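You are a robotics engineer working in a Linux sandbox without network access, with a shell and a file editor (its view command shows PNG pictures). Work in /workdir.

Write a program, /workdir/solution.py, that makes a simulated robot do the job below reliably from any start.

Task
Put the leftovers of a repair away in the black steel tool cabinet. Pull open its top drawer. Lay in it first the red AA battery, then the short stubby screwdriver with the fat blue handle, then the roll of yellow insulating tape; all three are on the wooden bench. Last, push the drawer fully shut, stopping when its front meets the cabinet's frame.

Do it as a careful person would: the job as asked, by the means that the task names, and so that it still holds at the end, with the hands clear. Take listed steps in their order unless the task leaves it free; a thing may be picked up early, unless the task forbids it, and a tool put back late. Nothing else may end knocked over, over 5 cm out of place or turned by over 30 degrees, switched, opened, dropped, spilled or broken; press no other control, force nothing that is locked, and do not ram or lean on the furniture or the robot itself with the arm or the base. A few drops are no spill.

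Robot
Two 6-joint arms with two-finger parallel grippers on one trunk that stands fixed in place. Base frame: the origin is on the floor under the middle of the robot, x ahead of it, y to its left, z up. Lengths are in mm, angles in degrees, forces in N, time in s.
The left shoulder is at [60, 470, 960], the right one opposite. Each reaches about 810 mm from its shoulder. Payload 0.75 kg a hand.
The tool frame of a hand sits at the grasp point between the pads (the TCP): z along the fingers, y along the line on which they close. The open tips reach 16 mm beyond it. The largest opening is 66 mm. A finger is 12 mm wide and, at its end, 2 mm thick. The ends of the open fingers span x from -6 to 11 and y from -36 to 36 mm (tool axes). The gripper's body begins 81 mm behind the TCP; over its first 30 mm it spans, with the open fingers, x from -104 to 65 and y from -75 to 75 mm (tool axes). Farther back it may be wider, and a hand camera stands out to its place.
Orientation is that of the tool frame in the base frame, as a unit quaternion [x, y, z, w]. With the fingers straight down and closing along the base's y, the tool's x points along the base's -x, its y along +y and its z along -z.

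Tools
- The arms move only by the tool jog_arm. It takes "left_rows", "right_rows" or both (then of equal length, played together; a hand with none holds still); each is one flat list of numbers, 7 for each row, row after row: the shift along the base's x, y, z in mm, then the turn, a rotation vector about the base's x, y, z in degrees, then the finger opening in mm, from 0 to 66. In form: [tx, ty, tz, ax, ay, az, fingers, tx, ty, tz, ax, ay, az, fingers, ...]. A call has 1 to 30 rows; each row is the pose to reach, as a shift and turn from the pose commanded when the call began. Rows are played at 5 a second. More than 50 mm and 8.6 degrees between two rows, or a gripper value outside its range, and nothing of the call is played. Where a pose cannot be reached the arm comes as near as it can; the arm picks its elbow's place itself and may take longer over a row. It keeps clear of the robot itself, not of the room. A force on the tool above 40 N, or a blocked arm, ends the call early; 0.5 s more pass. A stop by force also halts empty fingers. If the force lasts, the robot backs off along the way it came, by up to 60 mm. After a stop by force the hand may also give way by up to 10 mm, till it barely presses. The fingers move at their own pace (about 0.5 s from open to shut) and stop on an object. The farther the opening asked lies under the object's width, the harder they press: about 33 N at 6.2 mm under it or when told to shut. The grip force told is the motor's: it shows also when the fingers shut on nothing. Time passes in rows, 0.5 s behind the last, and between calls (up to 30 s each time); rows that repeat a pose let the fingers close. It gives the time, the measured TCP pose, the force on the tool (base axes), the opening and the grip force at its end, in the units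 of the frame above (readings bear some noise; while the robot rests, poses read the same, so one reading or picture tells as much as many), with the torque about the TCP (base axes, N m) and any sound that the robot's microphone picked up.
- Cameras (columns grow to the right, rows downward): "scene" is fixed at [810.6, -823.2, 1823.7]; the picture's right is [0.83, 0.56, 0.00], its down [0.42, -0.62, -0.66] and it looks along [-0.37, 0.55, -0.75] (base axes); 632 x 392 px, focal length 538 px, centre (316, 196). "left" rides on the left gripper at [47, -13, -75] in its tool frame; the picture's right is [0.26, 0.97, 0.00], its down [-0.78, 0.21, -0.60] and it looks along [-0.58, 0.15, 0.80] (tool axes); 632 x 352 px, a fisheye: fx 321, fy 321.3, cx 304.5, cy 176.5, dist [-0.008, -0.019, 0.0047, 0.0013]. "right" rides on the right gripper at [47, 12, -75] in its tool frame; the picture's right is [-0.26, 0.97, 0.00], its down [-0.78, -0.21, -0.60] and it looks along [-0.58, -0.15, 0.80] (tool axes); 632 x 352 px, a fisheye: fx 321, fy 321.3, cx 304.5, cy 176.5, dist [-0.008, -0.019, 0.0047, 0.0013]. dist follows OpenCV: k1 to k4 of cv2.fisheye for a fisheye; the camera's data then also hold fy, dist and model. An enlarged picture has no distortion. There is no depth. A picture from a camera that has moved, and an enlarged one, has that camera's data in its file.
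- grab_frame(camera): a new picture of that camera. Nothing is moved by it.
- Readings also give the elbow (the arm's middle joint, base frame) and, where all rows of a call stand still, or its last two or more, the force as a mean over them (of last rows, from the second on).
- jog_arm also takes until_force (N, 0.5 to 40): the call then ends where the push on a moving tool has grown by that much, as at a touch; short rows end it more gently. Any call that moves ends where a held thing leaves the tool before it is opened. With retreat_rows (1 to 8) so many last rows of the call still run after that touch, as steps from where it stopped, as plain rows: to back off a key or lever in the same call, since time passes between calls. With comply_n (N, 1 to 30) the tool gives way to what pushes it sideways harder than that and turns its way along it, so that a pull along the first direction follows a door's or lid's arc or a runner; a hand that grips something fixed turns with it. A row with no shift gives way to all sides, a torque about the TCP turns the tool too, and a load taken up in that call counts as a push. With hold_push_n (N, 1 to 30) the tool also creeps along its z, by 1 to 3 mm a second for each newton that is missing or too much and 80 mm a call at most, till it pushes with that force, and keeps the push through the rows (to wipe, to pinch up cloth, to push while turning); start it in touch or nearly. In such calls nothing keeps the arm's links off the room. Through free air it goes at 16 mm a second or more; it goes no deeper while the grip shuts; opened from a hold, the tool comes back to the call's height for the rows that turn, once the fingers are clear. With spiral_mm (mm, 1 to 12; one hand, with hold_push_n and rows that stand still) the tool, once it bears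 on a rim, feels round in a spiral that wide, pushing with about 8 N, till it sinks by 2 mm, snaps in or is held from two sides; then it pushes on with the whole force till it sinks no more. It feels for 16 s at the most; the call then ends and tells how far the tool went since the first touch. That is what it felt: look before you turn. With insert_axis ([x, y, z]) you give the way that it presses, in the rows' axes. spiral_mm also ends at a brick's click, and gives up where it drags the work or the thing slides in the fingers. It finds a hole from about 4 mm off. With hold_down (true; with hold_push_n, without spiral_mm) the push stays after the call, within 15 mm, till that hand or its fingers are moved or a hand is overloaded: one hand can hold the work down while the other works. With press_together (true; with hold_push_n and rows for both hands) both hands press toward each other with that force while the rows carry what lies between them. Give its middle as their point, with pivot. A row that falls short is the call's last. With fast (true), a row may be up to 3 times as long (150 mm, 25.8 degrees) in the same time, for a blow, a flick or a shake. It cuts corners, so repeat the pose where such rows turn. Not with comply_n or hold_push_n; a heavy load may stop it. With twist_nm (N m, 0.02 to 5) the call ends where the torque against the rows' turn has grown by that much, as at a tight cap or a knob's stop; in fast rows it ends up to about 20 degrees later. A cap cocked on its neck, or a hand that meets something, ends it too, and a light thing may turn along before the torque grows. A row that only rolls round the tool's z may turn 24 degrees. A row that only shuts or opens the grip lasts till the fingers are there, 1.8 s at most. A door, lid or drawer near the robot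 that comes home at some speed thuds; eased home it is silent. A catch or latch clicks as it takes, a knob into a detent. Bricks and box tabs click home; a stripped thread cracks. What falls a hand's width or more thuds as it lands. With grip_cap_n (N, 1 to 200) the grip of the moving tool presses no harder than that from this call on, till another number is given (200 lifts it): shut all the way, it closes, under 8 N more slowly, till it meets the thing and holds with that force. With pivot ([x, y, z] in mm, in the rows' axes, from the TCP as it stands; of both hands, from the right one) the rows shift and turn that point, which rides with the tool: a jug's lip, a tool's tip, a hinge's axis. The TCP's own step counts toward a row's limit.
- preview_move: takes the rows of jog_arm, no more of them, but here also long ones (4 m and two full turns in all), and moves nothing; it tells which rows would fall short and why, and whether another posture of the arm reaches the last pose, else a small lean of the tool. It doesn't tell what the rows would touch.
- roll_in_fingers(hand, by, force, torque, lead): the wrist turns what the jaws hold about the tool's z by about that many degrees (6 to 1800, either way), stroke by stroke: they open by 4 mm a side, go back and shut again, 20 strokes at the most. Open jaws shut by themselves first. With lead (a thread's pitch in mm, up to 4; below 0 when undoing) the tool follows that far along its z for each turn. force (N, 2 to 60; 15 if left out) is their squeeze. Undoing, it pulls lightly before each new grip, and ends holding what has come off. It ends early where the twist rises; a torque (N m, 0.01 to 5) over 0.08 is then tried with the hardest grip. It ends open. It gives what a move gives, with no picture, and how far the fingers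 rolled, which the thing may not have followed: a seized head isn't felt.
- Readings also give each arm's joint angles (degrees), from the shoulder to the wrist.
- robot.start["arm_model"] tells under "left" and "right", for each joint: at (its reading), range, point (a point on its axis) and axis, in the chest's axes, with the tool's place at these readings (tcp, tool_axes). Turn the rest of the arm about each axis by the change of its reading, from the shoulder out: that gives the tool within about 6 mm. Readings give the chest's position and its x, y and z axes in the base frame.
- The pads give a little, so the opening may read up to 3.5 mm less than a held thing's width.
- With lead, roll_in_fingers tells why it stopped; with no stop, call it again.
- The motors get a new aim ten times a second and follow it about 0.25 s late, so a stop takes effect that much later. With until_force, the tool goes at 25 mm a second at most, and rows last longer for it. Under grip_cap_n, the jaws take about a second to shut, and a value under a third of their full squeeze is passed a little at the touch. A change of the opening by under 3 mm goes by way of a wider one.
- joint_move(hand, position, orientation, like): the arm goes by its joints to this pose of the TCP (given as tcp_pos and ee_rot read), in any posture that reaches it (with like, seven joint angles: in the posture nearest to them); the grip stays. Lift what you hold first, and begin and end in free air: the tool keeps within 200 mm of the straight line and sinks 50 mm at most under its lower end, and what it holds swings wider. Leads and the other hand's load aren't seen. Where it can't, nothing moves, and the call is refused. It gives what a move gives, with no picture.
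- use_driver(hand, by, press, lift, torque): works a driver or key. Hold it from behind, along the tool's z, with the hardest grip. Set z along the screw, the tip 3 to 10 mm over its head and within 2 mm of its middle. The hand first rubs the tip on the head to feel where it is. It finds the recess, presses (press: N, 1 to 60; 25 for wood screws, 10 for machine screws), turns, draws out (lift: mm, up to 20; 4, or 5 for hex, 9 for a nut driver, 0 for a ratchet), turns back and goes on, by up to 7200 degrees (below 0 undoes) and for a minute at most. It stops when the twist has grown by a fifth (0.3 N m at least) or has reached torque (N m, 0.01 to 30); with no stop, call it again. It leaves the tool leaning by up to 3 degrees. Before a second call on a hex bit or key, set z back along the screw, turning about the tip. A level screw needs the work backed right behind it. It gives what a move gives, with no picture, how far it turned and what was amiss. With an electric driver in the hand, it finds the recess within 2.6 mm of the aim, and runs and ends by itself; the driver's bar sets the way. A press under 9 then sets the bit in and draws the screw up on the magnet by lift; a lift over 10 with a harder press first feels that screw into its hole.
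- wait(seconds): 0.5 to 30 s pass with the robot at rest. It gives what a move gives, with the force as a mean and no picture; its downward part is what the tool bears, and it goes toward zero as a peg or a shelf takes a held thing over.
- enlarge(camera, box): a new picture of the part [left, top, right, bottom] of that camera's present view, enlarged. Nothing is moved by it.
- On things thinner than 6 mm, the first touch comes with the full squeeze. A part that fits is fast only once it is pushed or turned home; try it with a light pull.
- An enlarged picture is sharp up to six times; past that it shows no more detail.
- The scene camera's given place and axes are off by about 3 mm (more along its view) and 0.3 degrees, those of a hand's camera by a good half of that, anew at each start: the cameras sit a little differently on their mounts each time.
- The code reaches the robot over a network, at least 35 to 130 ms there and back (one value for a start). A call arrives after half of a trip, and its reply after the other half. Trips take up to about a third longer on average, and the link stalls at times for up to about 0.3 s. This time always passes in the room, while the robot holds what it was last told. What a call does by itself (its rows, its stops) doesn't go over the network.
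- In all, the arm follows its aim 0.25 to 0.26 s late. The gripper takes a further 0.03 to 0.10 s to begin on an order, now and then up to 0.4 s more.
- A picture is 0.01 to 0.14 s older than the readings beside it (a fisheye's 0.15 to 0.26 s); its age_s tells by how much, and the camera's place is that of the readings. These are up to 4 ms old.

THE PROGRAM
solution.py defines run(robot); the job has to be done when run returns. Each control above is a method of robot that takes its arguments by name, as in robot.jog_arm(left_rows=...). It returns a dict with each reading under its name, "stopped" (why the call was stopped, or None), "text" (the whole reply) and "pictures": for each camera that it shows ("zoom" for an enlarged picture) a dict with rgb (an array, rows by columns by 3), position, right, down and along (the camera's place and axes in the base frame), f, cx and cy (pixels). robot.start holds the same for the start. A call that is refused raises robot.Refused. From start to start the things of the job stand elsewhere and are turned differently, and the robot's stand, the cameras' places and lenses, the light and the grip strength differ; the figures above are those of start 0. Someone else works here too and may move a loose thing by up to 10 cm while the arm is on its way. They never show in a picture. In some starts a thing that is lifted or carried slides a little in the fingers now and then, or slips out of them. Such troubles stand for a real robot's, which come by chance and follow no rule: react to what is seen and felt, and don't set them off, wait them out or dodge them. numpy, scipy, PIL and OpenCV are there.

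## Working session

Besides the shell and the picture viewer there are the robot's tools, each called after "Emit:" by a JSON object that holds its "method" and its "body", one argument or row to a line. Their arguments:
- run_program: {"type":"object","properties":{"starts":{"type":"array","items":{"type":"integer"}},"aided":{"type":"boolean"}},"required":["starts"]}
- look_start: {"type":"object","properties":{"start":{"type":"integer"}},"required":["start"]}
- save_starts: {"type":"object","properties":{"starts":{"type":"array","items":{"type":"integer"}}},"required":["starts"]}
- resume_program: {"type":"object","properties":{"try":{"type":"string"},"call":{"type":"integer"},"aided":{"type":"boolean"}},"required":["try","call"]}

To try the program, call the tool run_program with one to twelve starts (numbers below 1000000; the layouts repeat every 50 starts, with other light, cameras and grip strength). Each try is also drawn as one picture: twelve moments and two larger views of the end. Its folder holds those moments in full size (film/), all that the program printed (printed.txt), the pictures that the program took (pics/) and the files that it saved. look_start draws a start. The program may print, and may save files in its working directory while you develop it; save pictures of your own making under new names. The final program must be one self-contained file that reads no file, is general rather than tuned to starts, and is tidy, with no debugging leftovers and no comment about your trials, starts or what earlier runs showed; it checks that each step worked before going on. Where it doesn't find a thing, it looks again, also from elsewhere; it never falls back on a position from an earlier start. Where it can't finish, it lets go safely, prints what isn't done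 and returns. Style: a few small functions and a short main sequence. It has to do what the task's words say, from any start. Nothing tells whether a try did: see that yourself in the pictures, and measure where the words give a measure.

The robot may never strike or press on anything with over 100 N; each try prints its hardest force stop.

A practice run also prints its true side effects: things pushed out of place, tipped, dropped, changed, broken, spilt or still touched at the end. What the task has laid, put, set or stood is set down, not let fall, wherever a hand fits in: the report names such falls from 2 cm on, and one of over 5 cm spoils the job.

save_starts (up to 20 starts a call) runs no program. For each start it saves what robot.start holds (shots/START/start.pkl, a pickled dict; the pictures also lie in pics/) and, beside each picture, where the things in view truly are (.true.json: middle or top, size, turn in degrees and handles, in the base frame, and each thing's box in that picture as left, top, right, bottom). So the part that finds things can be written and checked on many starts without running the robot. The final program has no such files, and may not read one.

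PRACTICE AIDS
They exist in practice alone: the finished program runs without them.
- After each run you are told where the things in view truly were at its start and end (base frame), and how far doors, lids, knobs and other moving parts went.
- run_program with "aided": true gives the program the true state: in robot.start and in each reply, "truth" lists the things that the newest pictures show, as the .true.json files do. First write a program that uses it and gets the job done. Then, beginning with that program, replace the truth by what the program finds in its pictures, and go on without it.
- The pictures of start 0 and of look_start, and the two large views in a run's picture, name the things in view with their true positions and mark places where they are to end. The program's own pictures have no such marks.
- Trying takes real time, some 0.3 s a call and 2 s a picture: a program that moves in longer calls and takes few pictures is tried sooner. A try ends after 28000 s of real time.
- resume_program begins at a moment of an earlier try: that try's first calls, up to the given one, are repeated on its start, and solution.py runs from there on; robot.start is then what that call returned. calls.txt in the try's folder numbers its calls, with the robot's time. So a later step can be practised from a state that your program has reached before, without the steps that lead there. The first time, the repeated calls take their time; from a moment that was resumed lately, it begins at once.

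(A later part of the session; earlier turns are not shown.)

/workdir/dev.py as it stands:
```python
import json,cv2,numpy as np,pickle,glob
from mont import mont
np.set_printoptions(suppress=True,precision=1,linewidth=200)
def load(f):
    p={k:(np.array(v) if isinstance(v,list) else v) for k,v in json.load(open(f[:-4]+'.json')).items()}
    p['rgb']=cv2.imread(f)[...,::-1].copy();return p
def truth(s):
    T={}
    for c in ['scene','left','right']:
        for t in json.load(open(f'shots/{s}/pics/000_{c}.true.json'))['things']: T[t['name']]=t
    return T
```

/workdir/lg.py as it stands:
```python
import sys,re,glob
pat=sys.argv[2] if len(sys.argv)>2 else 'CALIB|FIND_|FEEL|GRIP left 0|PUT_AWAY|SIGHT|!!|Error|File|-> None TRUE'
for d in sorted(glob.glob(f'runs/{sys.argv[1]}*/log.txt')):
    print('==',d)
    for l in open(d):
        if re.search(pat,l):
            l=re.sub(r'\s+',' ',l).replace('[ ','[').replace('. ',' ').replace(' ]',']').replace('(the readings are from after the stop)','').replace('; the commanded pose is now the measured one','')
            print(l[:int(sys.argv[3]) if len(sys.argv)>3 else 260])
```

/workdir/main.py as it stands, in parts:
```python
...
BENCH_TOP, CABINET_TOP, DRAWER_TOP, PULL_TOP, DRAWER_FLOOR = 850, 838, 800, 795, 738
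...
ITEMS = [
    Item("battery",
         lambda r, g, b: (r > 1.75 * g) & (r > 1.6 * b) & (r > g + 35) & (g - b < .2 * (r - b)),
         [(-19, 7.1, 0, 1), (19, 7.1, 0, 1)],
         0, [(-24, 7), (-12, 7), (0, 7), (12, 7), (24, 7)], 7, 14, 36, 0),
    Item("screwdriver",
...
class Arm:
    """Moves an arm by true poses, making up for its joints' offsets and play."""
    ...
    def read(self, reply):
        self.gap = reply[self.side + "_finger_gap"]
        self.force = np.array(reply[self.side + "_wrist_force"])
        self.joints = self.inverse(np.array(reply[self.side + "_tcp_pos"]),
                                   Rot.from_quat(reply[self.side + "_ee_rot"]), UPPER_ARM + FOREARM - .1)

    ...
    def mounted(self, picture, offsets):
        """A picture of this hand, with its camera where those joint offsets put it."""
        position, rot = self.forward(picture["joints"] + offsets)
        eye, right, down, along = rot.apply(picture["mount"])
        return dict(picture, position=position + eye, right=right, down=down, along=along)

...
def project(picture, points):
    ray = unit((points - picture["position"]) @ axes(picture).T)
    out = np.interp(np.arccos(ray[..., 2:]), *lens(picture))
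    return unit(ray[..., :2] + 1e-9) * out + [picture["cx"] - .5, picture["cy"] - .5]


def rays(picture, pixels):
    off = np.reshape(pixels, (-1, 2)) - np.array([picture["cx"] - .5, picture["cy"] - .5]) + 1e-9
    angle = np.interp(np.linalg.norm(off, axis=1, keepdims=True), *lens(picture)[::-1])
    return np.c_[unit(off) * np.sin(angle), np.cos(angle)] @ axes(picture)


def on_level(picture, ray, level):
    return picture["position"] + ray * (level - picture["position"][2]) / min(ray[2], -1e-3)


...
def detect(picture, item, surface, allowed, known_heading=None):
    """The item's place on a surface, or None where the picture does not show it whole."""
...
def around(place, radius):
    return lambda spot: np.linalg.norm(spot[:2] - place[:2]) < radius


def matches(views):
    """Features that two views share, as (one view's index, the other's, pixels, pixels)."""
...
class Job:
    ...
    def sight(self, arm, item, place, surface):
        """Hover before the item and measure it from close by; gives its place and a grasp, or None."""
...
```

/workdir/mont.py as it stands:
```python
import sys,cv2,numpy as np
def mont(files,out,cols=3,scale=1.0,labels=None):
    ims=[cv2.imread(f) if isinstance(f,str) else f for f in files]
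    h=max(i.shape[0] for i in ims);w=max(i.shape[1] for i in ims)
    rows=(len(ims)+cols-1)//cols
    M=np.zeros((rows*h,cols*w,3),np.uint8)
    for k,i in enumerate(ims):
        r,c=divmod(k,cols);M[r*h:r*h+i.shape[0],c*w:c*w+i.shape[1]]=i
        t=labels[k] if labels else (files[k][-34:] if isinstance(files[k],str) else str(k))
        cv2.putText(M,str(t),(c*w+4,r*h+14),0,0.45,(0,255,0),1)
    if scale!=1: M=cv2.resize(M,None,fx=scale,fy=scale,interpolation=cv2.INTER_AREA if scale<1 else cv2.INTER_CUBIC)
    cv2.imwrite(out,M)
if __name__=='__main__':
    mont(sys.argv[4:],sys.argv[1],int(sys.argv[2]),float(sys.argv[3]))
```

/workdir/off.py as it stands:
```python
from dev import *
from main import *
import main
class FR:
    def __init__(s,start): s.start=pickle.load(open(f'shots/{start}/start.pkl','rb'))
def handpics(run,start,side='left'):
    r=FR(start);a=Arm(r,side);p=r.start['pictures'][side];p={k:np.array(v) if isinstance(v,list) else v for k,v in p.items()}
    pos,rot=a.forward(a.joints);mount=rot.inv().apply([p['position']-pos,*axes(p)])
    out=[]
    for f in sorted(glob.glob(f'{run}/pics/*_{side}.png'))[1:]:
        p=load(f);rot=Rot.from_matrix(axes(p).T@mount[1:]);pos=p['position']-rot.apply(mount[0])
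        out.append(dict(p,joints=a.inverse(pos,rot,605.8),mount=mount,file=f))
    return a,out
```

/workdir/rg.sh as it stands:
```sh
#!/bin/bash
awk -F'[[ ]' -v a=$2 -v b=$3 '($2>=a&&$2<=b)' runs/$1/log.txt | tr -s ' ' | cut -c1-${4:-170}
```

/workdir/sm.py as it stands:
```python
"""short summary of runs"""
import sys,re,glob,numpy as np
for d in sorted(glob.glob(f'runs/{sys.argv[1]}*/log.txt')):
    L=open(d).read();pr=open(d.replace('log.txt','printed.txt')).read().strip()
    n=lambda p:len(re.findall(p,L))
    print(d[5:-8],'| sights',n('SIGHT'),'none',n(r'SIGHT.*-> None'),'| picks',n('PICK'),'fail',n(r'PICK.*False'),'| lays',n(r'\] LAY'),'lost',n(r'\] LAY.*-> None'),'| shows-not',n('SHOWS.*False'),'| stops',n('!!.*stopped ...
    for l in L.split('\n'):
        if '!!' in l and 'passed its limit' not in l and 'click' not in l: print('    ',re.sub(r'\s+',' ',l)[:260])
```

Emit:
{"method": "run_program", "body": {
  "starts": [1,3,11,13],
  "aided": true
}}

```text
start 1: the program ran to its end; ended at 487 s after 370 calls; force stops 0; side effects: none; picture: runs/019_start1/film.png
truly, at the start (base frame, mm): top drawer cabinet drawer middle [737.0, -215.0, 751.0], slid to 0.0 (shut 0.0, open 435.0); aa battery middle [457.0, 260.0, 857.0], turned 2.0 degrees; stubby screwdriver middle [545.0, 188.0, 866.0], turned -80.0 degrees; insulating tape middle [651.0, 246.0, 859.0], turned -131.0 degrees; solder sucker plunger middle [698.0, 201.0, 865.0], slid to -0.0 (shut 0.0, open 36.0)
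truly, at the end (base frame, mm): top drawer cabinet drawer middle [737.0, -215.0, 751.0], slid to -0.0 (shut 0.0, open 435.0); aa battery middle [741.0, -79.0, 745.0], turned -56.0 degrees; stubby screwdriver middle [698.0, -112.0, 754.0], turned -60.0 degrees; insulating tape middle [821.0, -14.0, 747.0], turned -157.0 degrees; tweezers middle [691.0, 532.0, 853.0], turned -90.0 degrees; tweezers leg middle [696.0, 530.0, 853.0], turned to -0.0 degrees (shut 0.0, open 4.0); pry tool middle [716.0, 545.0, 852.0], turned -94.0 degrees; yellow front shell middle [684.0, -420.0, 846.0], turned -90.0 degrees
truly, parts that move: top drawer cabinet drawer slides from 0 (shut) to 435 (open) mm: 0 at the start, 0 to 312.1 on the way, -0 at the end; solder sucker plunger slides from 0 (shut) to 36 (open) mm: -0 at the start, -0 to -0 on the way, -0 at the end; solder sucker release button slides from 0 (shut) to 2 (open) mm: -0 at the start, -0 to -0 on the way, -0 at the end; forceps arm turns from 0 (shut) to 32 (open) degrees: 0 at the start, 0 to 0 on the way, 0 at the end; tweezers leg turns from 0 (shut) to 4 (open) degrees: -0 at the start, -0 to -0 on the way, -0 at the end; holder cradle turns from 0 (shut) to 40 (open) degrees: -0 at the start, -0 to -0 on the way, -0 at the end; tilt lock knob turns from 0 (shut) to 180 (open) degrees: 0 at the start, 0 to 0 on the way, 0 at the end; short jaw clamp screw turns from 0 (shut) to 63 (open) degrees: 1.5 at the start, 1.5 to 1.5 on the way, 1.5 at the end

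start 3: the program ran to its end; ended at 512 s after 353 calls; force stops 0; side effects: none; picture: runs/019_start3/film.png
truly, at the start (base frame, mm): top drawer cabinet drawer middle [787.0, -265.0, 751.0], slid to 0.0 (shut 0.0, open 435.0); aa battery middle [473.0, 288.0, 857.0], turned -172.0 degrees; stubby screwdriver middle [531.0, 209.0, 866.0], turned 165.0 degrees; insulating tape middle [533.0, 125.0, 859.0], turned -105.0 degrees
truly, at the end (base frame, mm): top drawer cabinet drawer middle [787.0, -265.0, 751.0], slid to -0.0 (shut 0.0, open 435.0); stubby screwdriver middle [860.0, -48.0, 754.0], turned 130.0 degrees; insulating tape middle [751.0, -138.0, 747.0], turned -132.0 degrees; tweezers middle [741.0, 482.0, 853.0], turned -90.0 degrees; tweezers leg middle [746.0, 480.0, 853.0], turned to -0.0 degrees (shut 0.0, open 4.0)
truly, parts that move: top drawer cabinet drawer slides from 0 (shut) to 435 (open) mm: 0 at the start, 0 to 358.1 on the way, -0 at the end; solder sucker plunger slides from 0 (shut) to 36 (open) mm: -0 at the start, -0 to -0 on the way, -0 at the end; solder sucker release button slides from 0 (shut) to 2 (open) mm: -0 at the start, -0 to -0 on the way, -0 at the end; tweezers leg turns from 0 (shut) to 4 (open) degrees: -0 at the start, -0 to -0 on the way, -0 at the end; forceps arm turns from 0 (shut) to 32 (open) degrees: 0 at the start, 0 to 0 on the way, 0 at the end; tilt lock knob turns from 0 (shut) to 180 (open) degrees: 0 at the start, 0 to 0 on the way, 0 at the end; short jaw clamp screw turns from 0 (shut) to 63 (open) degrees: 1.5 at the start, 1.5 to 1.5 on the way, 1.5 at the end; holder cradle turns from 0 (shut) to 40 (open) degrees: -0 at the start, -0 to -0 on the way, -0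 at the end

start 11: the program ran to its end; ended at 519 s after 374 calls; force stops 1, the hardest at 40 N; side effects: none; picture: runs/019_start11/film.png
truly, at the start (base frame, mm): top drawer cabinet drawer middle [837.0, -165.0, 751.0], slid to 0.0 (shut 0.0, open 435.0); aa battery middle [476.0, 346.0, 857.0], turned -117.0 degrees; stubby screwdriver middle [600.0, 376.0, 866.0], turned 62.0 degrees; insulating tape middle [722.0, 351.0, 859.0], turned -133.0 degrees
truly, at the end (base frame, mm): top drawer cabinet drawer middle [837.0, -165.0, 751.0], slid to -0.0 (shut 0.0, open 435.0); stubby screwdriver middle [937.0, 20.0, 754.0], turned -45.0 degrees; insulating tape middle [805.0, -86.0, 747.0], turned 180.0 degrees
truly, parts that move: top drawer cabinet drawer slides from 0 (shut) to 435 (open) mm: 0 at the start, 0 to 410.3 on the way, -0 at the end; solder sucker plunger slides from 0 (shut) to 36 (open) mm: -0 at the start, -0 to -0 on the way, -0 at the end; forceps arm turns from 0 (shut) to 32 (open) degrees: 0 at the start, 0 to 0 on the way, 0 at the end; tweezers leg turns from 0 (shut) to 4 (open) degrees: -0 at the start, -0 to -0 on the way, -0 at the end; second drawer cabinet drawer slides from 0 (shut) to 435 (open) mm: 0 at the start, 0 to 0 on the way, 0 at the end; third drawer cabinet drawer slides from 0 (shut) to 435 (open) mm: 0 at the start, 0 to 0 on the way, 0 at the end; fourth drawer cabinet drawer slides from 0 (shut) to 435 (open) mm: 0 at the start, 0 to 0 on the way, 0 at the end; fifth drawer cabinet drawer slides from 0 (shut) to 435 (open) mm: 0 at the start, 0 to 0 on the way, 0 at the end

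start 13: the program ran to its end; ended at 500 s after 324 calls; force stops 0; side effects: none; picture: runs/019_start13/film.png
truly, at the start (base frame, mm): top drawer cabinet drawer middle [837.0, -265.0, 751.0], slid to 0.0 (shut 0.0, open 435.0); aa battery middle [485.0, 348.0, 857.0], turned 119.0 degrees; stubby screwdriver middle [600.0, 236.0, 866.0], turned 39.0 degrees; insulating tape middle [673.0, 129.0, 859.0], turned -102.0 degrees
truly, at the end (base frame, mm): top drawer cabinet drawer middle [837.0, -265.0, 751.0], slid to -0.0 (shut 0.0, open 435.0); aa battery middle [719.0, -155.0, 745.0], turned 105.0 degrees; stubby screwdriver middle [865.0, -149.0, 754.0], turned -48.0 degrees; insulating tape middle [913.0, -62.0, 747.0], turned -120.0 degrees
truly, parts that move: top drawer cabinet drawer slides from 0 (shut) to 435 (open) mm: 0 at the start, 0 to 382.4 on the way, -0 at the end; solder sucker plunger slides from 0 (shut) to 36 (open) mm: -0 at the start, -0 to -0 on the way, -0 at the end; solder sucker release button slides from 0 (shut) to 2 (open) mm: -0 at the start, -0 to -0 on the way, -0 at the end; tweezers leg turns from 0 (shut) to 4 (open) degrees: -0 at the start, -0 to -0 on the way, -0 at the end; forceps arm turns from 0 (shut) to 32 (open) degrees: 0 at the start, 0 to 0 on the way, 0 at the end; holder cradle turns from 0 (shut) to 40 (open) degrees: -0 at the start, -0 to -0 on the way, -0 at the end; second drawer cabinet drawer slides from 0 (shut) to 435 (open) mm: 0 at the start, 0 to 0 on the way, 0 at the end; third drawer cabinet drawer slides from 0 (shut) to 435 (open) mm: 0 at the start, 0 to 0 on the way, 0 at the end
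```

```bash
cd /workdir && python3 sm.py 019; python3 lg.py 019 'FEEL right|FIND_PULL|GRIP right 0 -> None 2|PUT_AWAY' 120
```

```text
019_start1 | sights 3 none 0 | picks 3 fail 0 | lays 3 lost 0 | shows-not 0 | stops 0 | heard ['click'] | gaps ['27.2', '13.3', '33.3', '59.2'] 
019_start11 | sights 3 none 0 | picks 3 fail 0 | lays 3 lost 0 | shows-not 0 | stops 1 | heard ['click'] | gaps ['26.2', '13.1', '33.6', '61.0'] 
019_start13 | sights 3 none 0 | picks 3 fail 0 | lays 3 lost 0 | shows-not 0 | stops 0 | heard ['click'] | gaps ['24.2', '13.1', '34.6', '59.2'] 
019_start3 | sights 4 none 0 | picks 4 fail 1 | lays 3 lost 0 | shows-not 0 | stops 0 | heard ['click'] | gaps ['26.5', '13.3', '33.7', '60.4'] 
== runs/019_start1/log.txt
[48 67s] FIND_PULL  [537.5 -231.5 0 0.2] 62.69 -> 803.50 
[87 99s] FEEL right [65 0.2 0] -> True at [539.1 -170.8 801.7 103.1 -81.6 2.1] F [-18.8 -11.9 13.2] 
[91 105s] GRIP right 0 -> None 27.2 at [564.4 -172 801] 
[188 252s] PUT_AWAY  battery -> None TRUE [430.0, -77.0, 745.0] -56.0 tilt 31 
[251 322s] PUT_AWAY  screwdriver -> None TRUE [373.0, -90.0, 753.0] -60.0 tilt 0 
[325 406s] PUT_AWAY  tape -> None TRUE [508.0, -14.0, 747.0] -157.0 tilt 0 
[365 471s] FEEL right [32.2 0.1 0] -> True at [538.9 -171.1 799 105.4 -81.1 -0.2] F [-23.4 -13.1 12.9] 
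== runs/019_start11/log.txt
[47 66s] FIND_PULL  [636.2 -175.9 0 0.5] 6.80 -> 794.00 
[75 89s] FEEL right [65 0.6 0] -> True at [620.9 -170.8 791.9 103.4 -81.4 1.9] F [-29.7 -15.4 15] 
[79 95s] GRIP right 0 -> None 26.2 at [645.9 -169.9 792.8] 
[189 261s] PUT_AWAY  battery -> None TRUE [438.0, -28.0, 745.0] 128.0 tilt 13 
[256 353s] PUT_AWAY  screwdriver -> None TRUE [508.0, 38.0, 753.0] -45.0 tilt 0 
[330 437s] PUT_AWAY  tape -> None TRUE [394.0, -86.0, 747.0] 180.0 tilt 0 
[369 502s] FEEL right [32.7 0.3 0] -> True at [621.2 -175.7 785.6 105.8 -81.4 -1.1] F [-24 -12.7 12.7] 
== runs/019_start13/log.txt
[50 74s] FIND_PULL  [663.6 -250.2 0 -0.1] 80.78 -> 776.00 
[55 80s] FEEL right [65 -0.1 0] -> True at [613.8 -170.2 773.6 103.9 -81.8 1.1] F [-22.1 -10 13.3] 
[59 87s] GRIP right 0 -> None 24.2 at [638.8 -168.8 779.8] 
[163 263s] PUT_AWAY  battery -> None TRUE [418.0, -130.0, 745.0] 105.0 tilt 39 
[223 345s] PUT_AWAY  screwdriver -> None TRUE [467.0, -129.0, 753.0] -48.0 tilt 0 
[280 415s] PUT_AWAY  tape -> None TRUE [532.0, -62.0, 747.0] -120.0 tilt 0 
[319 483s] FEEL right [36.3 -0 0] -> True at [613.6 -175.4 767.1 104.2 -80.6 0.1] F [-27.7 -14.3 14] 
== runs/019_start3/log.txt
[50 77s] FIND_PULL  [602.5 -259.1 0 0.3] 86.99 -> 791.50 
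[67 92s] FEEL right [65 0.3 0] -> True at [570.3 -170.3 790 104 -81.8 1.2] F [-26.8 -14.6 14.1] 
[71 98s] GRIP right 0 -> None 26.5 at [595.1 -169.7 792.1] 
[195 290s] PUT_AWAY  battery -> None TRUE [471.0, -126.0, 745.0] 123.0 tilt 13 
[249 364s] PUT_AWAY  screwdriver -> None TRUE [521.0, -67.0, 753.0] 130.0 tilt 0 
[308 430s] PUT_AWAY  tape -> None TRUE [394.0, -138.0, 747.0] -132.0 tilt 0 
[348 496s] FEEL right [33.7 0.2 0] -> True at [569.9 -174.4 784.1 105.5 -81 -0.5] F [-19.9 -10.9 12.2] 
```

```bash
cd /workdir && python3 lg.py 019 'FIND_CAB|CALIB|SIGHT.*tape|FIND_DRAWER' 140 | awk '!/FIND_DR/ || !s[$4 $5]++'; python3 lg.py 019_start3 'DETECT.*battery|SIGHT|PICK|FEEL left|GRIP left' 190 | head -20
```

```text
== runs/019_start1/log.txt
[3 5s] FIND_CABINET (.,.) [620 -220 0 0.] 240 12 -> [543.1 -218.8 0 0.2] ('TRUE [544.0, -215.0, 782.0] 0.0', '(0.69,1.22)') 
[29 31s] CALIBRATE [0.4 0.2 -0.7 -4.8 -0.1 5] 14 sightings 
[39 45s] FIND_CABINET (.,.,.) [543.1 -218.8 0 0.2] 60 0 -> [531.9 -231.5 0 0.2] ('TRUE [544.0, -215.0, 782.0] 0.0', '(0.40,0.94)') 
[127 170s] FIND_DRAWER [..] [537.5 -231.5 0 0.2] 304.13 -> [221.5 -226.1 0 -1] TRUE [232.0, -215.0, 782.0] 312.1 
[274 347s] SIGHT  left tape [647.8 229.6 863 -0.5] 850 -> ([648.1 229 861.7 0.1],[646.4 229.7 869.6 -22.2 0 27.5]) 
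== runs/019_start11/log.txt
[3 4s] FIND_CABINET (.,.) [620 -220 0 0.] 240 12 -> [627.4 -157.2 0 0.5] ('TRUE [644.0, -165.0, 782.0] 0.0', '(0.40,0.84)') 
[29 31s] CALIBRATE [0.7 0.4 -0.5 -4 -2.6 -1.5] 19 sightings 
[39 45s] FIND_CABINET (.,.,.) [627.4 -157.2 0 0.5] 60 0 -> [644.9 -175.9 0 0.5] ('TRUE [644.0, -165.0, 782.0] 0.0', '(0.36,0.96)') 
[116 162s] FIND_DRAWER [..] [636.2 -175.9 0 0.5] 402.09 -> [240.1 -175.3 0 -0.1] TRUE [234.0, -165.0, 782.0] 410.3 
[274 372s] SIGHT  left tape [706.7 356.6 860.2 -0.2] 850 -> ([729 342.1 861.8 0.1],[726.1 342.7 869.4 -10.8 0 35]) 
== runs/019_start13/log.txt
[3 5s] FIND_CABINET (.,.) [620 -220 0 0.] 240 12 -> [644.9 -257.1 0 -0.1] ('TRUE [644.0, -265.0, 782.0] 0.0', '(0.67,1.01)') 
[29 34s] CALIBRATE [-0.4 0.2 -0.5 4.4 -3.2 -1.3] 17 sightings 
[39 49s] FIND_CABINET (.,.,.) [644.9 -257.1 0 -0.1] 60 0 -> [682.3 -250.2 0 -0.1] ('TRUE [644.0, -265.0, 782.0] 0.0', '(0.32,0.94)') 
[96 159s] FIND_DRAWER [..] [663.6 -250.2 0 -0.1] 406.01 -> [289.7 -257.6 0 1.1] TRUE [263.0, -265.0, 782.0] 380.7 
[233 356s] SIGHT  left tape [673.8 136.4 859.6 0.5] 850 -> ([692.5 142.7 864.4 -0],[688.9 144.7 870.9 -28.5 0 47.5]) 
== runs/019_start3/log.txt
[3 6s] FIND_CABINET (.,.) [620 -220 0 0.] 240 12 -> [607.3 -266.8 0 0.3] ('TRUE [594.0, -265.0, 782.0] 0.0', '(0.65,1.19)') 
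[29 34s] CALIBRATE [-0.1 -0 0 1.7 3.6 1] 15 sightings 
[39 52s] FIND_CABINET (.,.,.) [607.3 -266.8 0 0.3] 60 0 -> [597.6 -259.1 0 0.3] ('TRUE [594.0, -265.0, 782.0] 0.0', '(0.53,1.05)') 
[109 166s] FIND_DRAWER [..] [602.5 -259.1 0 0.3] 367.26 -> [230.2 -261 0 0.3] TRUE [238.0, -265.0, 782.0] 356.0 
[259 373s] SIGHT  left tape [542.5 122.9 860 1.2] 850 -> ([525 129.2 862.8 -0.1],[522.6 130.9 870.4 -35.7 0 35]) 
== runs/019_start3/log.txt
[5 6s] DETECT  battery 850  -> [474.8 283.4 856.3 189.9] TRUE [473.0, 288.0, 857.0] -172.0 tilt 0 
[111 166s] DETECT  battery 850  -> [474.7 284 856.5 189.8] TRUE [473.0, 288.0, 857.0] -172.0 tilt 0 
[113 166s] DETECT  battery 850  -> [474.7 283.4 856.3 8.5] TRUE [473.0, 288.0, 857.0] -172.0 tilt 0 
[121 186s] DETECT  battery 850  8.52 -> [467.4 294 854.9 8.5] TRUE [473.0, 288.0, 857.0] -172.0 tilt 0 
[121 186s] SIGHT  left battery [474.7 283.4 856.3 8.5] 850 -> ([467.4 294 854.9 8.5],[461.8 293.2 864.7 8.3 0 40]) 
[130 194s] FEEL left (0,0,-22) 12 -> True at [461 294.2 870.4 6.5 -1.5 40] F [-1.2 -2.1 4.1] 
[132 196s] GRIP left 0 -> None 0.0 at [456.7 295.6 870.3] 
[132 196s] PICK  left battery [461.8 293.2 864.7 8.3 0 40] -> False 
[133 198s] GRIP left 12.00 -> None 12.0 at [458.1 297 870.6] 
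[137 200s] DETECT  battery 850  -> None TRUE [423.0, 274.0, 857.0] -171.0 tilt 22 
[137 200s] DETECT  battery 738  -> None TRUE [423.0, 274.0, 857.0] -171.0 tilt 22 
[141 207s] DETECT  battery 850  -> [425.1 268.8 856.2 189.3] TRUE [423.0, 274.0, 857.0] -171.0 tilt 22 
[149 228s] DETECT  battery 850  189.32 -> [416.7 279.9 855.7 189.4] TRUE [423.0, 274.0, 857.0] -171.0 tilt 22 
[149 228s] SIGHT  left battery [425.1 268.8 856.2 189.3] 850 -> ([416.7 279.9 855.7 189.4],[410.8 278.7 865.3 11.1 0 42.5]) 
[159 238s] FEEL left (0,0,-22) 12 -> True at [411.2 280.1 869.9 9.6 -0.9 42.1] F [1.2 -1.1 3.3] 
[161 240s] GRIP left 0 -> None 13.3 at [407.2 282.1 870.1] 
[161 240s] PICK  left battery [410.8 278.7 865.3 11.1 0 42.5] -> True 
[175 268s] FEEL left (0,0,-45) 12 -> True at [456.3 -127.5 763.2 -56.5 -0 48.3] F [12.7 -20.8 2.1] 
[177 270s] GRIP left 25.20 -> None 25.1 at [456.3 -122.3 762] 
```

```bash
cd /workdir && cp main.py tmp/main_v5.py && cat > t21.py <<'EOF'
from off import *
import re,sys,os
from multiprocessing import Pool
RUNS=['016_start0','016_start19','016_start2','016_start5','019_start1','019_start3','019_start11','019_start13','015_start4','017_start6','017_start7','017_start8','017_start9','017_start12','017_start14']
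NAMES={'battery':'aa battery','screwdriver':'stubby screwdriver','tape':'insulating tape'}
def prep(run):
    run='runs/'+run;st=int(run.split('start')[1]); log=open(run+'/log.txt').read()
    a,P=handpics(run,st);views=P[:8]
    off=np.array(re.search(r'CALIBRATE.*?\[(.*?)\]',log).group(1).split(),float)
    lm={}
    for it in ITEMS:
        m=re.search(r'\[5 \d+s\] DETECT . '+it.name+r' .*?-> \[(.*?)\]',log)
        if m: lm[it]=np.array(m.group(1).split(),float)
    shared=list(matches(views));sight=[]
    for (i, view), (k, (item, place)) in product(enumerate(views), enumerate(lm.items())):
        seen = detect(view, item, BENCH_TOP, around(place, 60), place[3])
        if seen is not None: sight.append((i, k, project(view, seen[:3]), np.r_[place[:2], BENCH_TOP + item.height]))
    T=truth(st);H=np.array(T['top drawer cabinet drawer']['handles'][0])
    checks=[]
    tape=np.array(T['insulating tape']['centre'],float)
    for i,p in enumerate(P):
        q=a.mounted(p,off)
        if i<8:
            s=detect(q,ITEMS[2],BENCH_TOP,around(tape,40),0)
            if s is not None: checks.append(('tape',i,project(q,s[:3]),tape))
    m=re.search(r'FIND_(?:SLIDE|DRAWER).*\] ([\d.]+)\s*\n',log)
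    if m:
        sl=float(m.group(1))
        for i in range(11,15):
            q=a.mounted(P[i],off);r,g,b=cv2.split(cv2.GaussianBlur(q['rgb'].astype('f4'),(3,3),.7)+1)
            mask=((g>1.3*r)&(g>1.15*b)&(g>30)).astype('u1')
            n,lab,stt,cen=cv2.connectedComponentsWithStats(mask)
            true=np.array([H[0]-sl+138,H[1]+260,746])
            pr=project(q,true)
            for j in range(1,n):
                if stt[j,4]>500 and np.linalg.norm(cen[j]-pr)<70 and stt[j,1]>0: checks.append(('green',i,cen[j],true))
    strip=lambda p:{k:v for k,v in p.items() if k!='rgb'}
    return dict(st=st,P=[strip(p) for p in P[:16]],shared=shared,sight=sight,checks=checks,off=off,nl=len(lm),lmerr=lm[ITEMS[2]][:2]-tape[:2] if ITEMS[2] in lm else None)
if __name__=='__main__':
    D=Pool(6).map(prep,RUNS);pickle.dump(D,open('tmp/cal.pkl','wb'))
    for d in D:
        a=Arm(FR(d['st']),'left');out={}
        for kind,i,px,true in d['checks']:
            q=a.mounted(d['P'][i],d['off']);out.setdefault(kind,[]).append((on_level(q,rays(q,px)[0],true[2])-true)[:2])
        print(d['st'],d['off'],sum(len(s[2]) for s in d['shared']),len(d['sight']),'lm',d['lmerr'],'tape',np.mean(out['tape'],0),'green',*np.round(out.get('green',[])).astype(int))
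EOF
nproc; time python3 t21.py
```

```text
2
0 [ 1.1 -1.   0.8 -2.1  1.8  4.1] 1348 16 lm [ 1.1 10.1] tape [-6.5  3. ] green [ 0 -1] [ 0 -1] [-1 -1] [-1 -1]
19 [ 0.1  0.2 -0.  -1.   0.1 -0.6] 1675 19 lm [-0.2 -1.9] tape [-0.5 -4. ] green [ 0 -1] [ 0 -2] [ 1 -2] [ 1 -1]
2 [-0.9  0.4 -0.5  4.4  0.2  0.9] 1771 22 lm [ 2.8 -1.2] tape [4.3 7.3] green [9 5] [9 5] [9 5] [8 6]
5 [ 0.3  0.1  0.1 -0.  -0.5  2.7] 983 11 lm [-0.3  9.7] tape [4.3 3.4] green [9 5] [8 6] [7 5] [6 5]
1 [ 0.4  0.2 -0.7 -4.8 -0.1  5. ] 1338 14 lm None tape [ -4.2 -16.6] green [-2 -9] [-3 -9] [ -3 -10]
3 [-0.1 -0.   0.   1.7  3.6  1. ] 1221 15 lm [ 9.  -2.7] tape [-4.9  4.5] green [-5  2] [-5  2] [-5  2] [-5  2]
11 [ 0.7  0.4 -0.5 -4.  -2.6 -1.5] 1292 19 lm [-14.7   5.4] tape [11.2 -9.6] green [11 -5] [10 -4] [10 -4] [10 -4]
13 [-0.4  0.2 -0.5  4.4 -3.2 -1.3] 1631 17 lm [0.7 7.8] tape [27.1  9.2] green [25  8] [25  8] [25  7] [26  7]
4 [ 0.2  0.3 -0.2 -1.  -0.1  1.2] 1359 16 lm [-3.   1.3] tape [ 1.8 -1.6] green [4 2] [4 2] [3 2] [3 1]
6 [ 0.3  0.6 -0.2 -0.8  0.4  2.1] 1457 21 lm [5.7 0.3] tape [-3.7  0.4] green
7 [-0.4  0.8 -0.6  3.5  1.3  2.5] 1163 10 lm [-6.3  0.5] tape [-0.   8.1] green
8 [ 0.2 -0.  -0.3 -0.8  2.9 -1.9] 1160 12 lm [-9.8  5.6] tape [-10.2  -2.3] green
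9 [-0.4 -0.1 -0.1  0.7  0.8 -2.2] 1552 16 lm [-0.8 -4.6] tape [-4.   1.6] green
12 [-0.1 -0.2  0.3  1.5 -0.6 -0.1] 1559 14 lm [-7.9  8.1] tape [3.  6.7] green
14 [-0.1 -0.1  0.1 -2.2 -2.5  5. ] 1353 0 lm None tape [  3.9 -10.4] green
real	0m12.074s
user	0m21.401s
sys	0m1.088s
```

```bash
cd /workdir && ./rg.sh 017_start14 0 6 170; ./rg.sh 017_start14 39 39; ./rg.sh 019_start1 4 5 170;  python3 lg.py 019_start1 'DETECT . tape|FIT . tape' 150 | sed -n 1,12p; python3 mont.py tmp/m.png 2 1 runs/017_start14/pics/005_zoom.png runs/019_start1/pics/005_zoom.png
cat > t22.py <<'EOF'
from off import *
D=pickle.load(open('tmp/cal.pkl','rb'))
def solve(arm,d,wl,rep,wp):
    views,shared,sightings=d['P'][:8],d['shared'],d['sight']
    def misfit(v):
        now, shifts = [arm.mounted(view, v[:6]) for view in views], v[6:].reshape(-1, 2)
        errors = [v[:6] * [.08, .1, .1, .02, .02, .02]] * wp + [v[6:] * wl]*rep
        for i, j, these, those in shared:
            base = now[i]["position"] - now[j]["position"]
            a, b = np.cross(rays(now[i], these), base), rays(now[j], those)
            errors.append(np.degrees((a * b).sum(1) / np.sqrt((a**2 + np.cross(b, base)**2).sum(1) + 1)))
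        for i, k, pixel, point in sightings:
            errors += [.08 * (project(now[i], point + [*shifts[k], 0]) - pixel)] * 6
        return np.concatenate(errors)
    limits = np.r_[4, 2, 2, 10, 8, 10, [60] * 2 * d['nl']]
    v = np.zeros(len(limits))
    for scale in (2, .5, .15):
        v = least_squares(misfit, v, loss="cauchy", f_scale=scale, bounds=(-limits, limits), max_nfev=30).x
    return v[:6]
def go(par):
    res=[]
    for d in D:
        a=Arm(FR(d['st']),'left');off=solve(a,d,*par);out={}
        for kind,i,px,true in d['checks']:
            q=a.mounted(d['P'][i],off);out.setdefault(kind,[]).append((on_level(q,rays(q,px)[0],true[2])-true)[:2])
        res.append([np.linalg.norm(np.mean(out['tape'],0)),np.linalg.norm(np.std(out['tape'],0)),np.linalg.norm(np.mean(out.get('green',[[np.nan]*2]),0)),np.linalg.norm(np.std(out.get('green',[[np.nan]*2]),0))])
    return par,np.array(res)
from multiprocessing import Pool
for par,r in Pool(2).map(go,[(.008,1,3),(.008,6,3),(.008,25,3),(.008,6,12),(.008,25,12),(.008,1,12)]):
    print(par,np.sqrt(np.nanmean(r**2,0)),r[:,0])
EOF
time python3 t22.py
```

```text
[2 7s] jog l 30 [ 72.9 486.8 -46.6] -> [ 350.3 576.7 1039.6] F [14 4 7] gap 66.3 q [104 1 86 -21]
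[3 7s] jog l 1 [-10.6 14.5 -9.7] -> [ 339.9 593.2 1030.6] F [14 6 4] gap 66.3 q [107 0 83 -24]
[4 7s] FIND_CABINET (.,.) [ 620. -220. 0. 0.] 240 12 -> [ 533.4 -316.9 0. -0.4] ('TRUE [544.0, -315.0, 782.0] 0.0', '(0.70,1.24)')
[6 7s] FIT . battery <(74, 3)> 857 None -> (0.53,[467.8 86.8 856.4 143.1]) 
[6 7s] DETECT . battery 850 . -> [467.8 86.8 856.4 143.1] TRUE [475.0, 94.0, 857.0] -36.0 tilt 0
[6 7s] FIT . screwdriver <(122, 3)> 867 None -> (0.58,[566.9 220.5 867.3 213.8]) 
[6 7s] DETECT . screwdriver 850 . -> [566.9 220.5 867.3 213.8] TRUE [575.0, 222.0, 866.0] -146.0 tilt 0
[6 7s] FIT . tape <(176, 3)> 859.50 0 -> (0.35,[674.3 164.2 860.2 -0.3]) 
[6 7s] DETECT . tape 850 . -> [674.3 164.2 860.2 -0.3] TRUE [683.0, 168.0, 859.0] -9.0 tilt 0
[5 5s] FIT . battery <(88, 3)> 857 None -> (0.56,[457.8 254.6 856.1 3.5]) 
[5 5s] DETECT . battery 850 . -> [457.8 254.6 856.1 3.5] TRUE [457.0, 260.0, 857.0] 2.0 tilt 0
[5 5s] FIT . screwdriver <(138, 3)> 867 None -> (0.65,[539.1 210.5 867.6 280.3]) 
[5 5s] DETECT . screwdriver 850 . -> [539.1 210.5 867.6 280.3] TRUE [541.0, 214.0, 866.0] -80.0 tilt 0
[5 5s] FIT . tape <(177, 3)> 859.50 0 -> (1.45,[651.8 244.1 857.4 -0.6]) 
[5 5s] FIT . tape <(11, 3)> 859.50 0 -> (8.14,[604.8 227.7 835.1 13. ]) 
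[5 5s] DETECT . tape 850 . -> None TRUE [651.0, 246.0, 859.0] -131.0 tilt 0
== runs/019_start1/log.txt
[5 5s] FIT  tape <(177, 3)> 859.50 0 -> (1.45,[651.8 244.1 857.4 -0.6]) 
[5 5s] FIT  tape <(11, 3)> 859.50 0 -> (8.14,[604.8 227.7 835.1 13]) 
[5 5s] DETECT  tape 850  -> None TRUE [651.0, 246.0, 859.0] -131.0 tilt 0 
[129 170s] FIT  tape <(167, 3)> 859.50 0 -> (1.60,[652 244.5 857.4 -0.4]) 
[129 170s] DETECT  tape 850  -> None TRUE [651.0, 246.0, 859.0] -131.0 tilt 0 
[190 252s] FIT  tape <(170, 3)> 859.50 0 -> (1.47,[651.8 244.3 857.5 -0.4]) 
[190 252s] DETECT  tape 850  -> None TRUE [651.0, 246.0, 859.0] -131.0 tilt 0 
[253 322s] FIT  tape <(168, 3)> 859.50 0 -> (1.59,[652 244.5 857.4 -0.4]) 
[253 322s] DETECT  tape 850  -> None TRUE [651.0, 246.0, 859.0] -131.0 tilt 0 
[255 322s] FIT  tape <(229, 3)> 859.50 0 -> (1.57,[651 243.5 856.1 -0.5]) 
[255 322s] DETECT  tape 850  -> None TRUE [651.0, 246.0, 859.0] -131.0 tilt 0 
(0.008, 1, 3) [11.4  1.7 11.3  0.6] [ 7.   3.9  8.2  5.4 17.5  6.5 15.7 27.6  2.7  2.5  8.2 10.   3.9  7.  13.6]
(0.008, 6, 3) [10.2  1.7 11.5  0.6] [12.5  3.2  2.   9.5 10.7  6.3 14.4 24.3  2.2  3.5  2.8  9.1  6.2  5.4 13.6]
(0.008, 25, 3) [ 9.9  1.7 11.6  0.6] [13.8  3.   1.8 11.   8.3  5.6 14.3 21.9  1.7  3.9  2.7  8.7  6.9  4.6 13.6]
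(0.008, 6, 12) [10.6  1.6 11.1  0.6] [ 8.   3.7  5.7  6.3 15.9  6.2 14.2 26.6  2.5  2.3  6.8  9.7  4.3  6.5 11.8]
(0.008, 25, 12) [ 9.7  1.6 11.3  0.6] [12.5  3.2  2.1  9.5 10.5  5.6 13.7 23.   1.8  3.2  2.8  8.8  6.1  5.1 11.8]
(0.008, 1, 12) [13.4  1.6 12.9  0.6] [11.8  4.5 16.6  3.8 20.3  6.6 19.8 30.   3.7  3.4 11.1 10.6  4.6  8.  11.8][ WARN:0@0.009] global loadsave.cpp:275 findDecoder imread_('runs/017_start14/pics/005_zoom.png'): can't open/read file: check file path/integrity
Traceback (most recent call last):
  File "/workdir/mont.py", line 14, in <module>
    mont(sys.argv[4:],sys.argv[1],int(sys.argv[2]),float(sys.argv[3]))
    ~~~~^^^^^^^^^^^^^^^^^^^^^^^^^^^^^^^^^^^^^^^^^^^^^^^^^^^^^^^^^^^^^^
  File "/workdir/mont.py", line 4, in mont
    h=max(i.shape[0] for i in ims);w=max(i.shape[1] for i in ims)
  File "/workdir/mont.py", line 4, in <genexpr>
    h=max(i.shape[0] for i in ims);w=max(i.shape[1] for i in ims)
          ^^^^^^^
AttributeError: 'NoneType' object has no attribute 'shape'

real	2m18.238s
user	4m29.626s
sys	0m0.193s
```

View /workdir/tmp/m.png

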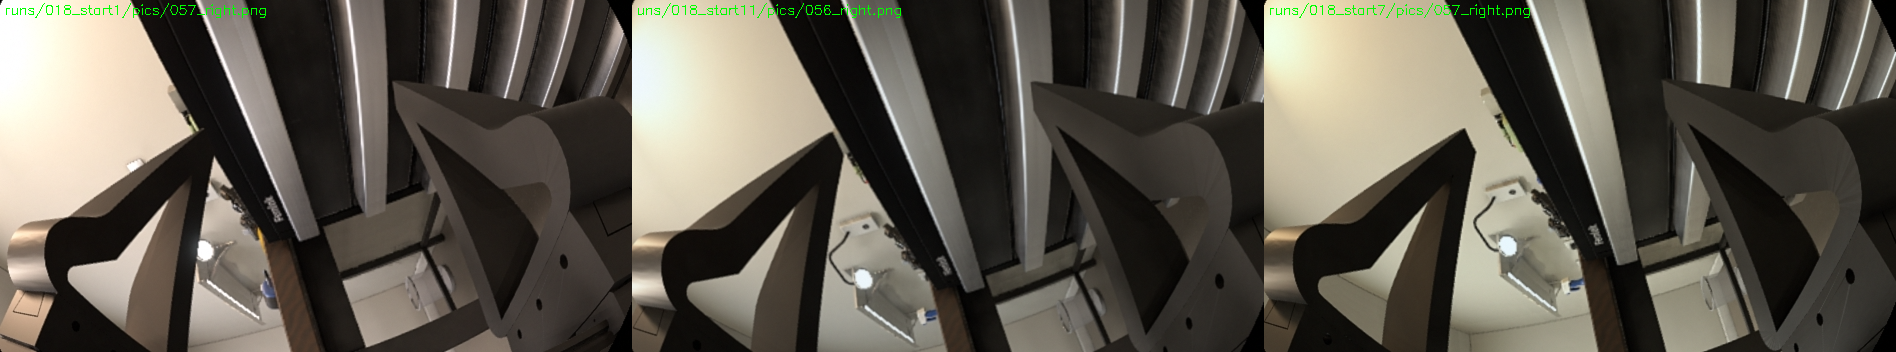

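```bash
cd /workdir && cat > fits.py <<'EOF'
import re,glob,sys,numpy as np
R={}
for f in sorted(sum([glob.glob(f'runs/{p}*/log.txt') for p in sys.argv[1:]],[])):
    fits=[]
    for l in open(f):
        m=re.search(r'FIT . (\w+) .*-> \(([\d.]+),\[(.*?)\]',l)
        if m: fits.append((float(m[2]),np.array(m[3].split(),float)))
        m=re.search(r'DETECT . (\w+) (\d+) \. ?([-\d.]*) ->.*TRUE \[(.*?)\]',l)
        if m:
            t=np.array(m[4].split(','),float)
            good=[e for e,p in fits if np.linalg.norm(p[:2]-t[:2])<38]
            k=(m[1],'hover' if m[3] else 'far')
            if good: R.setdefault(k+('true',),[]).append(min(good))
            R.setdefault(k+('false',),[]).extend(e for e,p in fits if np.linalg.norm(p[:2]-t[:2])>=38)
            fits=[]
for k in sorted(R): v=sorted(R[k]); print(k,len(v),v[-9:] if k[2]=='true' else v[:6],'median',np.median(v) if v else '')
EOF
python3 fits.py 014 016 017 019; python3 mont.py tmp/m.png 2 1 runs/019_start1/pics/005_zoom.png $(ls runs/019_start1/pics/*_zoom.png | tail -1)
```

```text
('battery', 'far', 'false') 5 [1.8, 2.97, 2.98, 3.08, 3.18] median 2.98
('battery', 'far', 'true') 44 [0.85, 0.86, 0.86, 1.13, 1.13, 1.23, 1.42, 2.08, 2.3] median 0.7
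('battery', 'hover', 'false') 0 [] median 
('battery', 'hover', 'true') 15 [0.29, 0.3, 0.32, 0.33, 0.33, 0.34, 0.41, 0.41, 0.45] median 0.3
('screwdriver', 'far', 'false') 1 [5.28] median 5.28
('screwdriver', 'far', 'true') 49 [1.3, 1.35, 1.49, 1.71, 1.81, 2.76, 2.82, 3.1, 3.6] median 0.72
('screwdriver', 'hover', 'false') 2 [4.03, 4.08] median 4.055
('screwdriver', 'hover', 'true') 12 [0.41, 0.42, 0.44, 0.44, 0.46, 0.56, 0.58, 0.58, 0.59] median 0.44
('tape', 'far', 'false') 13 [3.77, 3.78, 4.93, 5.17, 5.41, 8.14] median 8.14
('tape', 'far', 'true') 59 [1.24, 1.45, 1.45, 1.47, 1.57, 1.57, 1.59, 1.6, 1.78] median 0.39
('tape', 'hover', 'false') 0 [] median 
('tape', 'hover', 'true') 12 [0.18, 0.18, 0.23, 0.23, 0.24, 0.26, 0.35, 0.35, 0.41] median 0.23
```

View /workdir/tmp/m.png

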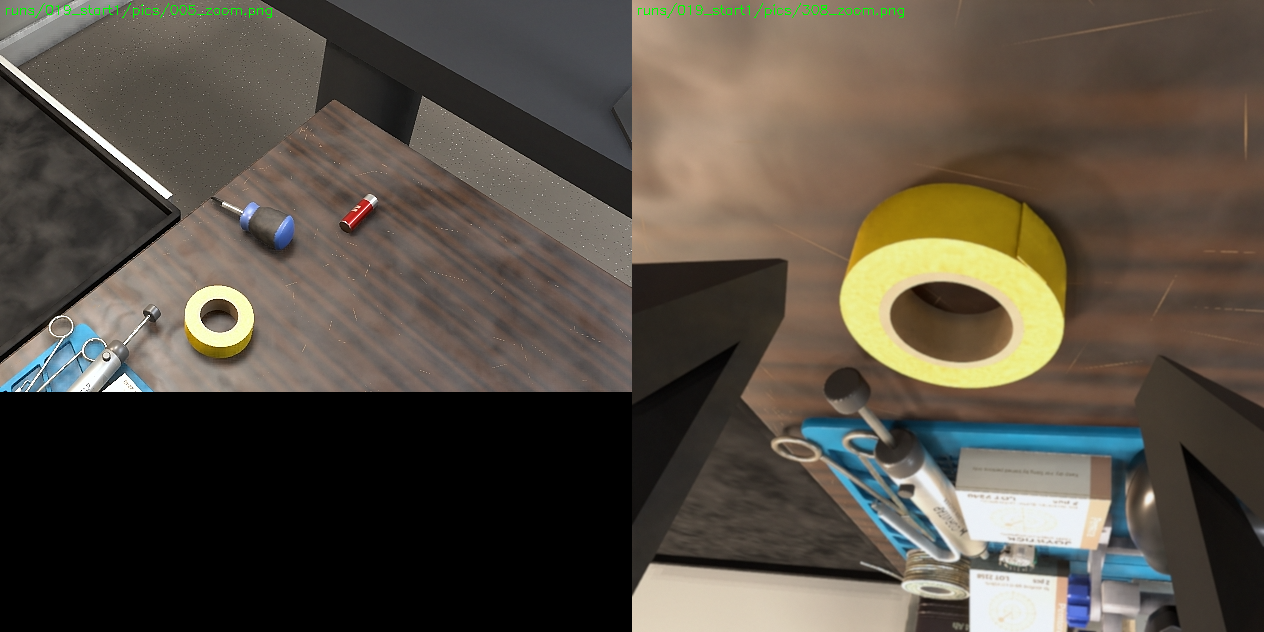

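```bash
cd /workdir && cat > hk.py <<'EOF'
import re,glob,sys,numpy as np
for f in sorted(sum([glob.glob(f'runs/{p}*/log.txt') for p in sys.argv[1:]],[])):
    L=open(f).read();V=lambda s:np.array(s.replace(',',' ').split(),float)
    try:
        H=V(re.search(r"FIND_CAB.*TRUE \[(.*?)\]",L)[1])[0]
        touch=V(re.search(r"FEEL right.*at \[(.*?)\]",L)[1])[0]
        m=re.search(r"FIND_DRAWER \[..\] \[(.*?)\] ([\d.]+).*TRUE \[(.*?)\]",L);cab=V(m[1])[0];hook=cab+65-float(m[2])
        print(f[5:-8],H,'cab %.0f touch %.0f hook %.0f'%(cab-H,touch-H,hook-V(m[3])[0]),'pull at',V(m[3])[0])
    except Exception as e: print(f,e)
EOF
python3 hk.py 016 019; ./rg.sh 019_start13 104 120 125
```

```text
016_start0 544.0 cab 7 touch -26 hook 63 pull at 235.0
016_start19 694.0 cab -11 touch -13 hook 65 pull at 271.0
016_start2 644.0 cab 12 touch -25 hook 58 pull at 255.0
016_start5 594.0 cab 10 touch -8 hook 65 pull at 232.0
019_start1 544.0 cab -6 touch -5 hook 66 pull at 232.0
019_start11 644.0 cab -8 touch -23 hook 65 pull at 234.0
019_start13 644.0 cab 20 touch -30 hook 60 pull at 263.0
019_start3 594.0 cab 8 touch -24 hook 62 pull at 238.0
[104 178s] jog l 1 [ 1.3 -0.7 0.8] -> [442.6 420.9 928.9] F [-1 1 5] gap 66.3 q [ 122 59 57 -111]
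[105 179s] jog l 1 [ 0.9 -1.3 2.1] -> [441.4 419.5 928.1] F [-13 -4 0] gap 66.3 q [ 122 58 57 -110]
[105 179s] SETTLE left [445.2 430.1 920.6 -61.3 0. 42.5] -> None off [-1.9 -0. -3. 0. -0.8 -0.1]
[108 180s] FIT . battery <(253, 3)> 857 298.48 -> (0.41,[509.1 347.7 852.9 300.2]) 
[108 180s] DETECT . battery 850 . 298.48 -> [509.1 347.7 852.9 300.2] TRUE [485.0, 348.0, 857.0] 119.0 tilt 0
[108 180s] PLAN_LAY . left battery -> ([ 443.3 -128.3 754.3 -72.5 0. 45. ],[ 445.3 -134.5 745. -72.5]) 
[108 180s] PLAN_GRASP . left battery [509.1 347.7 852.9 300.2] 850 -> [506.1 352.9 862.5 -60.2 0. 42.5] 
[109 191s] jog l 3 [ 28.2 -19.9 15.8] -> [466. 398.9 943.8] F [-14 -1 -1] gap 66.3 q [ 116 57 56 -103]
[110 192s] jog l 2 [ 4.1 0.8 -17. ] -> [473.7 400.8 928.8] F [-4 1 4] gap 66.3 q [ 116 58 54 -105]
[111 193s] jog l 1 [-2.8 0.1 -1.5] -> [474.1 399.6 928.5] F [5 1 5] gap 66.3 q [ 116 59 54 -106]
[112 194s] jog l 1 [-3.4 0.3 -1.2] -> [470.9 400.5 925.9] F [4 0 4] gap 66.3 q [ 117 60 54 -107]
[112 194s] SETTLE left [473.5 410. 917.5 -60.2 0. 42.5] -> None off [ 0.2 0.6 -1.6 -0.3 -0.1 0.4]
[115 195s] FIT . battery <(404, 3)> 857 300.23 -> (0.25,[504.5 352.7 854.8 300.7]) 
[115 195s] DETECT . battery 850 . 300.23 -> [504.5 352.7 854.8 300.7] TRUE [485.0, 348.0, 857.0] 119.0 tilt 0
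[115 195s] SIGHT . left battery [479.7 367.1 856.1 298.5] 850 -> ([504.5 352.7 854.8 300.7],[501.5 357.9 864.3 -60.2 0. 42.5]
[116 197s] jog l 6 [ 25.8 -52.6 -16.1] -> [490.8 347.4 907.2] F [-16 0 2] gap 36.1 q [ 114 61 49 -101]
[117 198s] jog l 3 [ 7.1 2.5 -23.6] -> [500.1 348.7 886.3] F [-6 0 4] gap 36.1 q [ 113 65 46 -107]
[118 199s] jog l 1 [-1.6 0.3 -0.9] -> [502.3 349.1 887.6] F [3 0 6] gap 36.1 q [ 113 66 46 -108]
[119 200s] jog l 1 [-3.7 -0. -2.2] -> [499.3 349.5 884.9] F [ 4 -2 4] gap 36.1 q [ 114 66 46 -108]
[119 200s] SETTLE left [501.5 357.9 876.3 -60.2 0. 42.5] -> None off [ 0.9 0.5 -0.6 -0.1 0. 0.2]
[119 200s] SETTLE left [501.5 357.9 873.3 -60.2 0. 42.5] -> None off [ 0.9 0.5 2.4 -0.1 0. 0.2]
[120 201s] jog l 1 [-0.8 -1.8 -2.7] -> [497.4 349.2 882. ] F [5 1 6] gap 36.1 q [ 114 66 45 -108]
```

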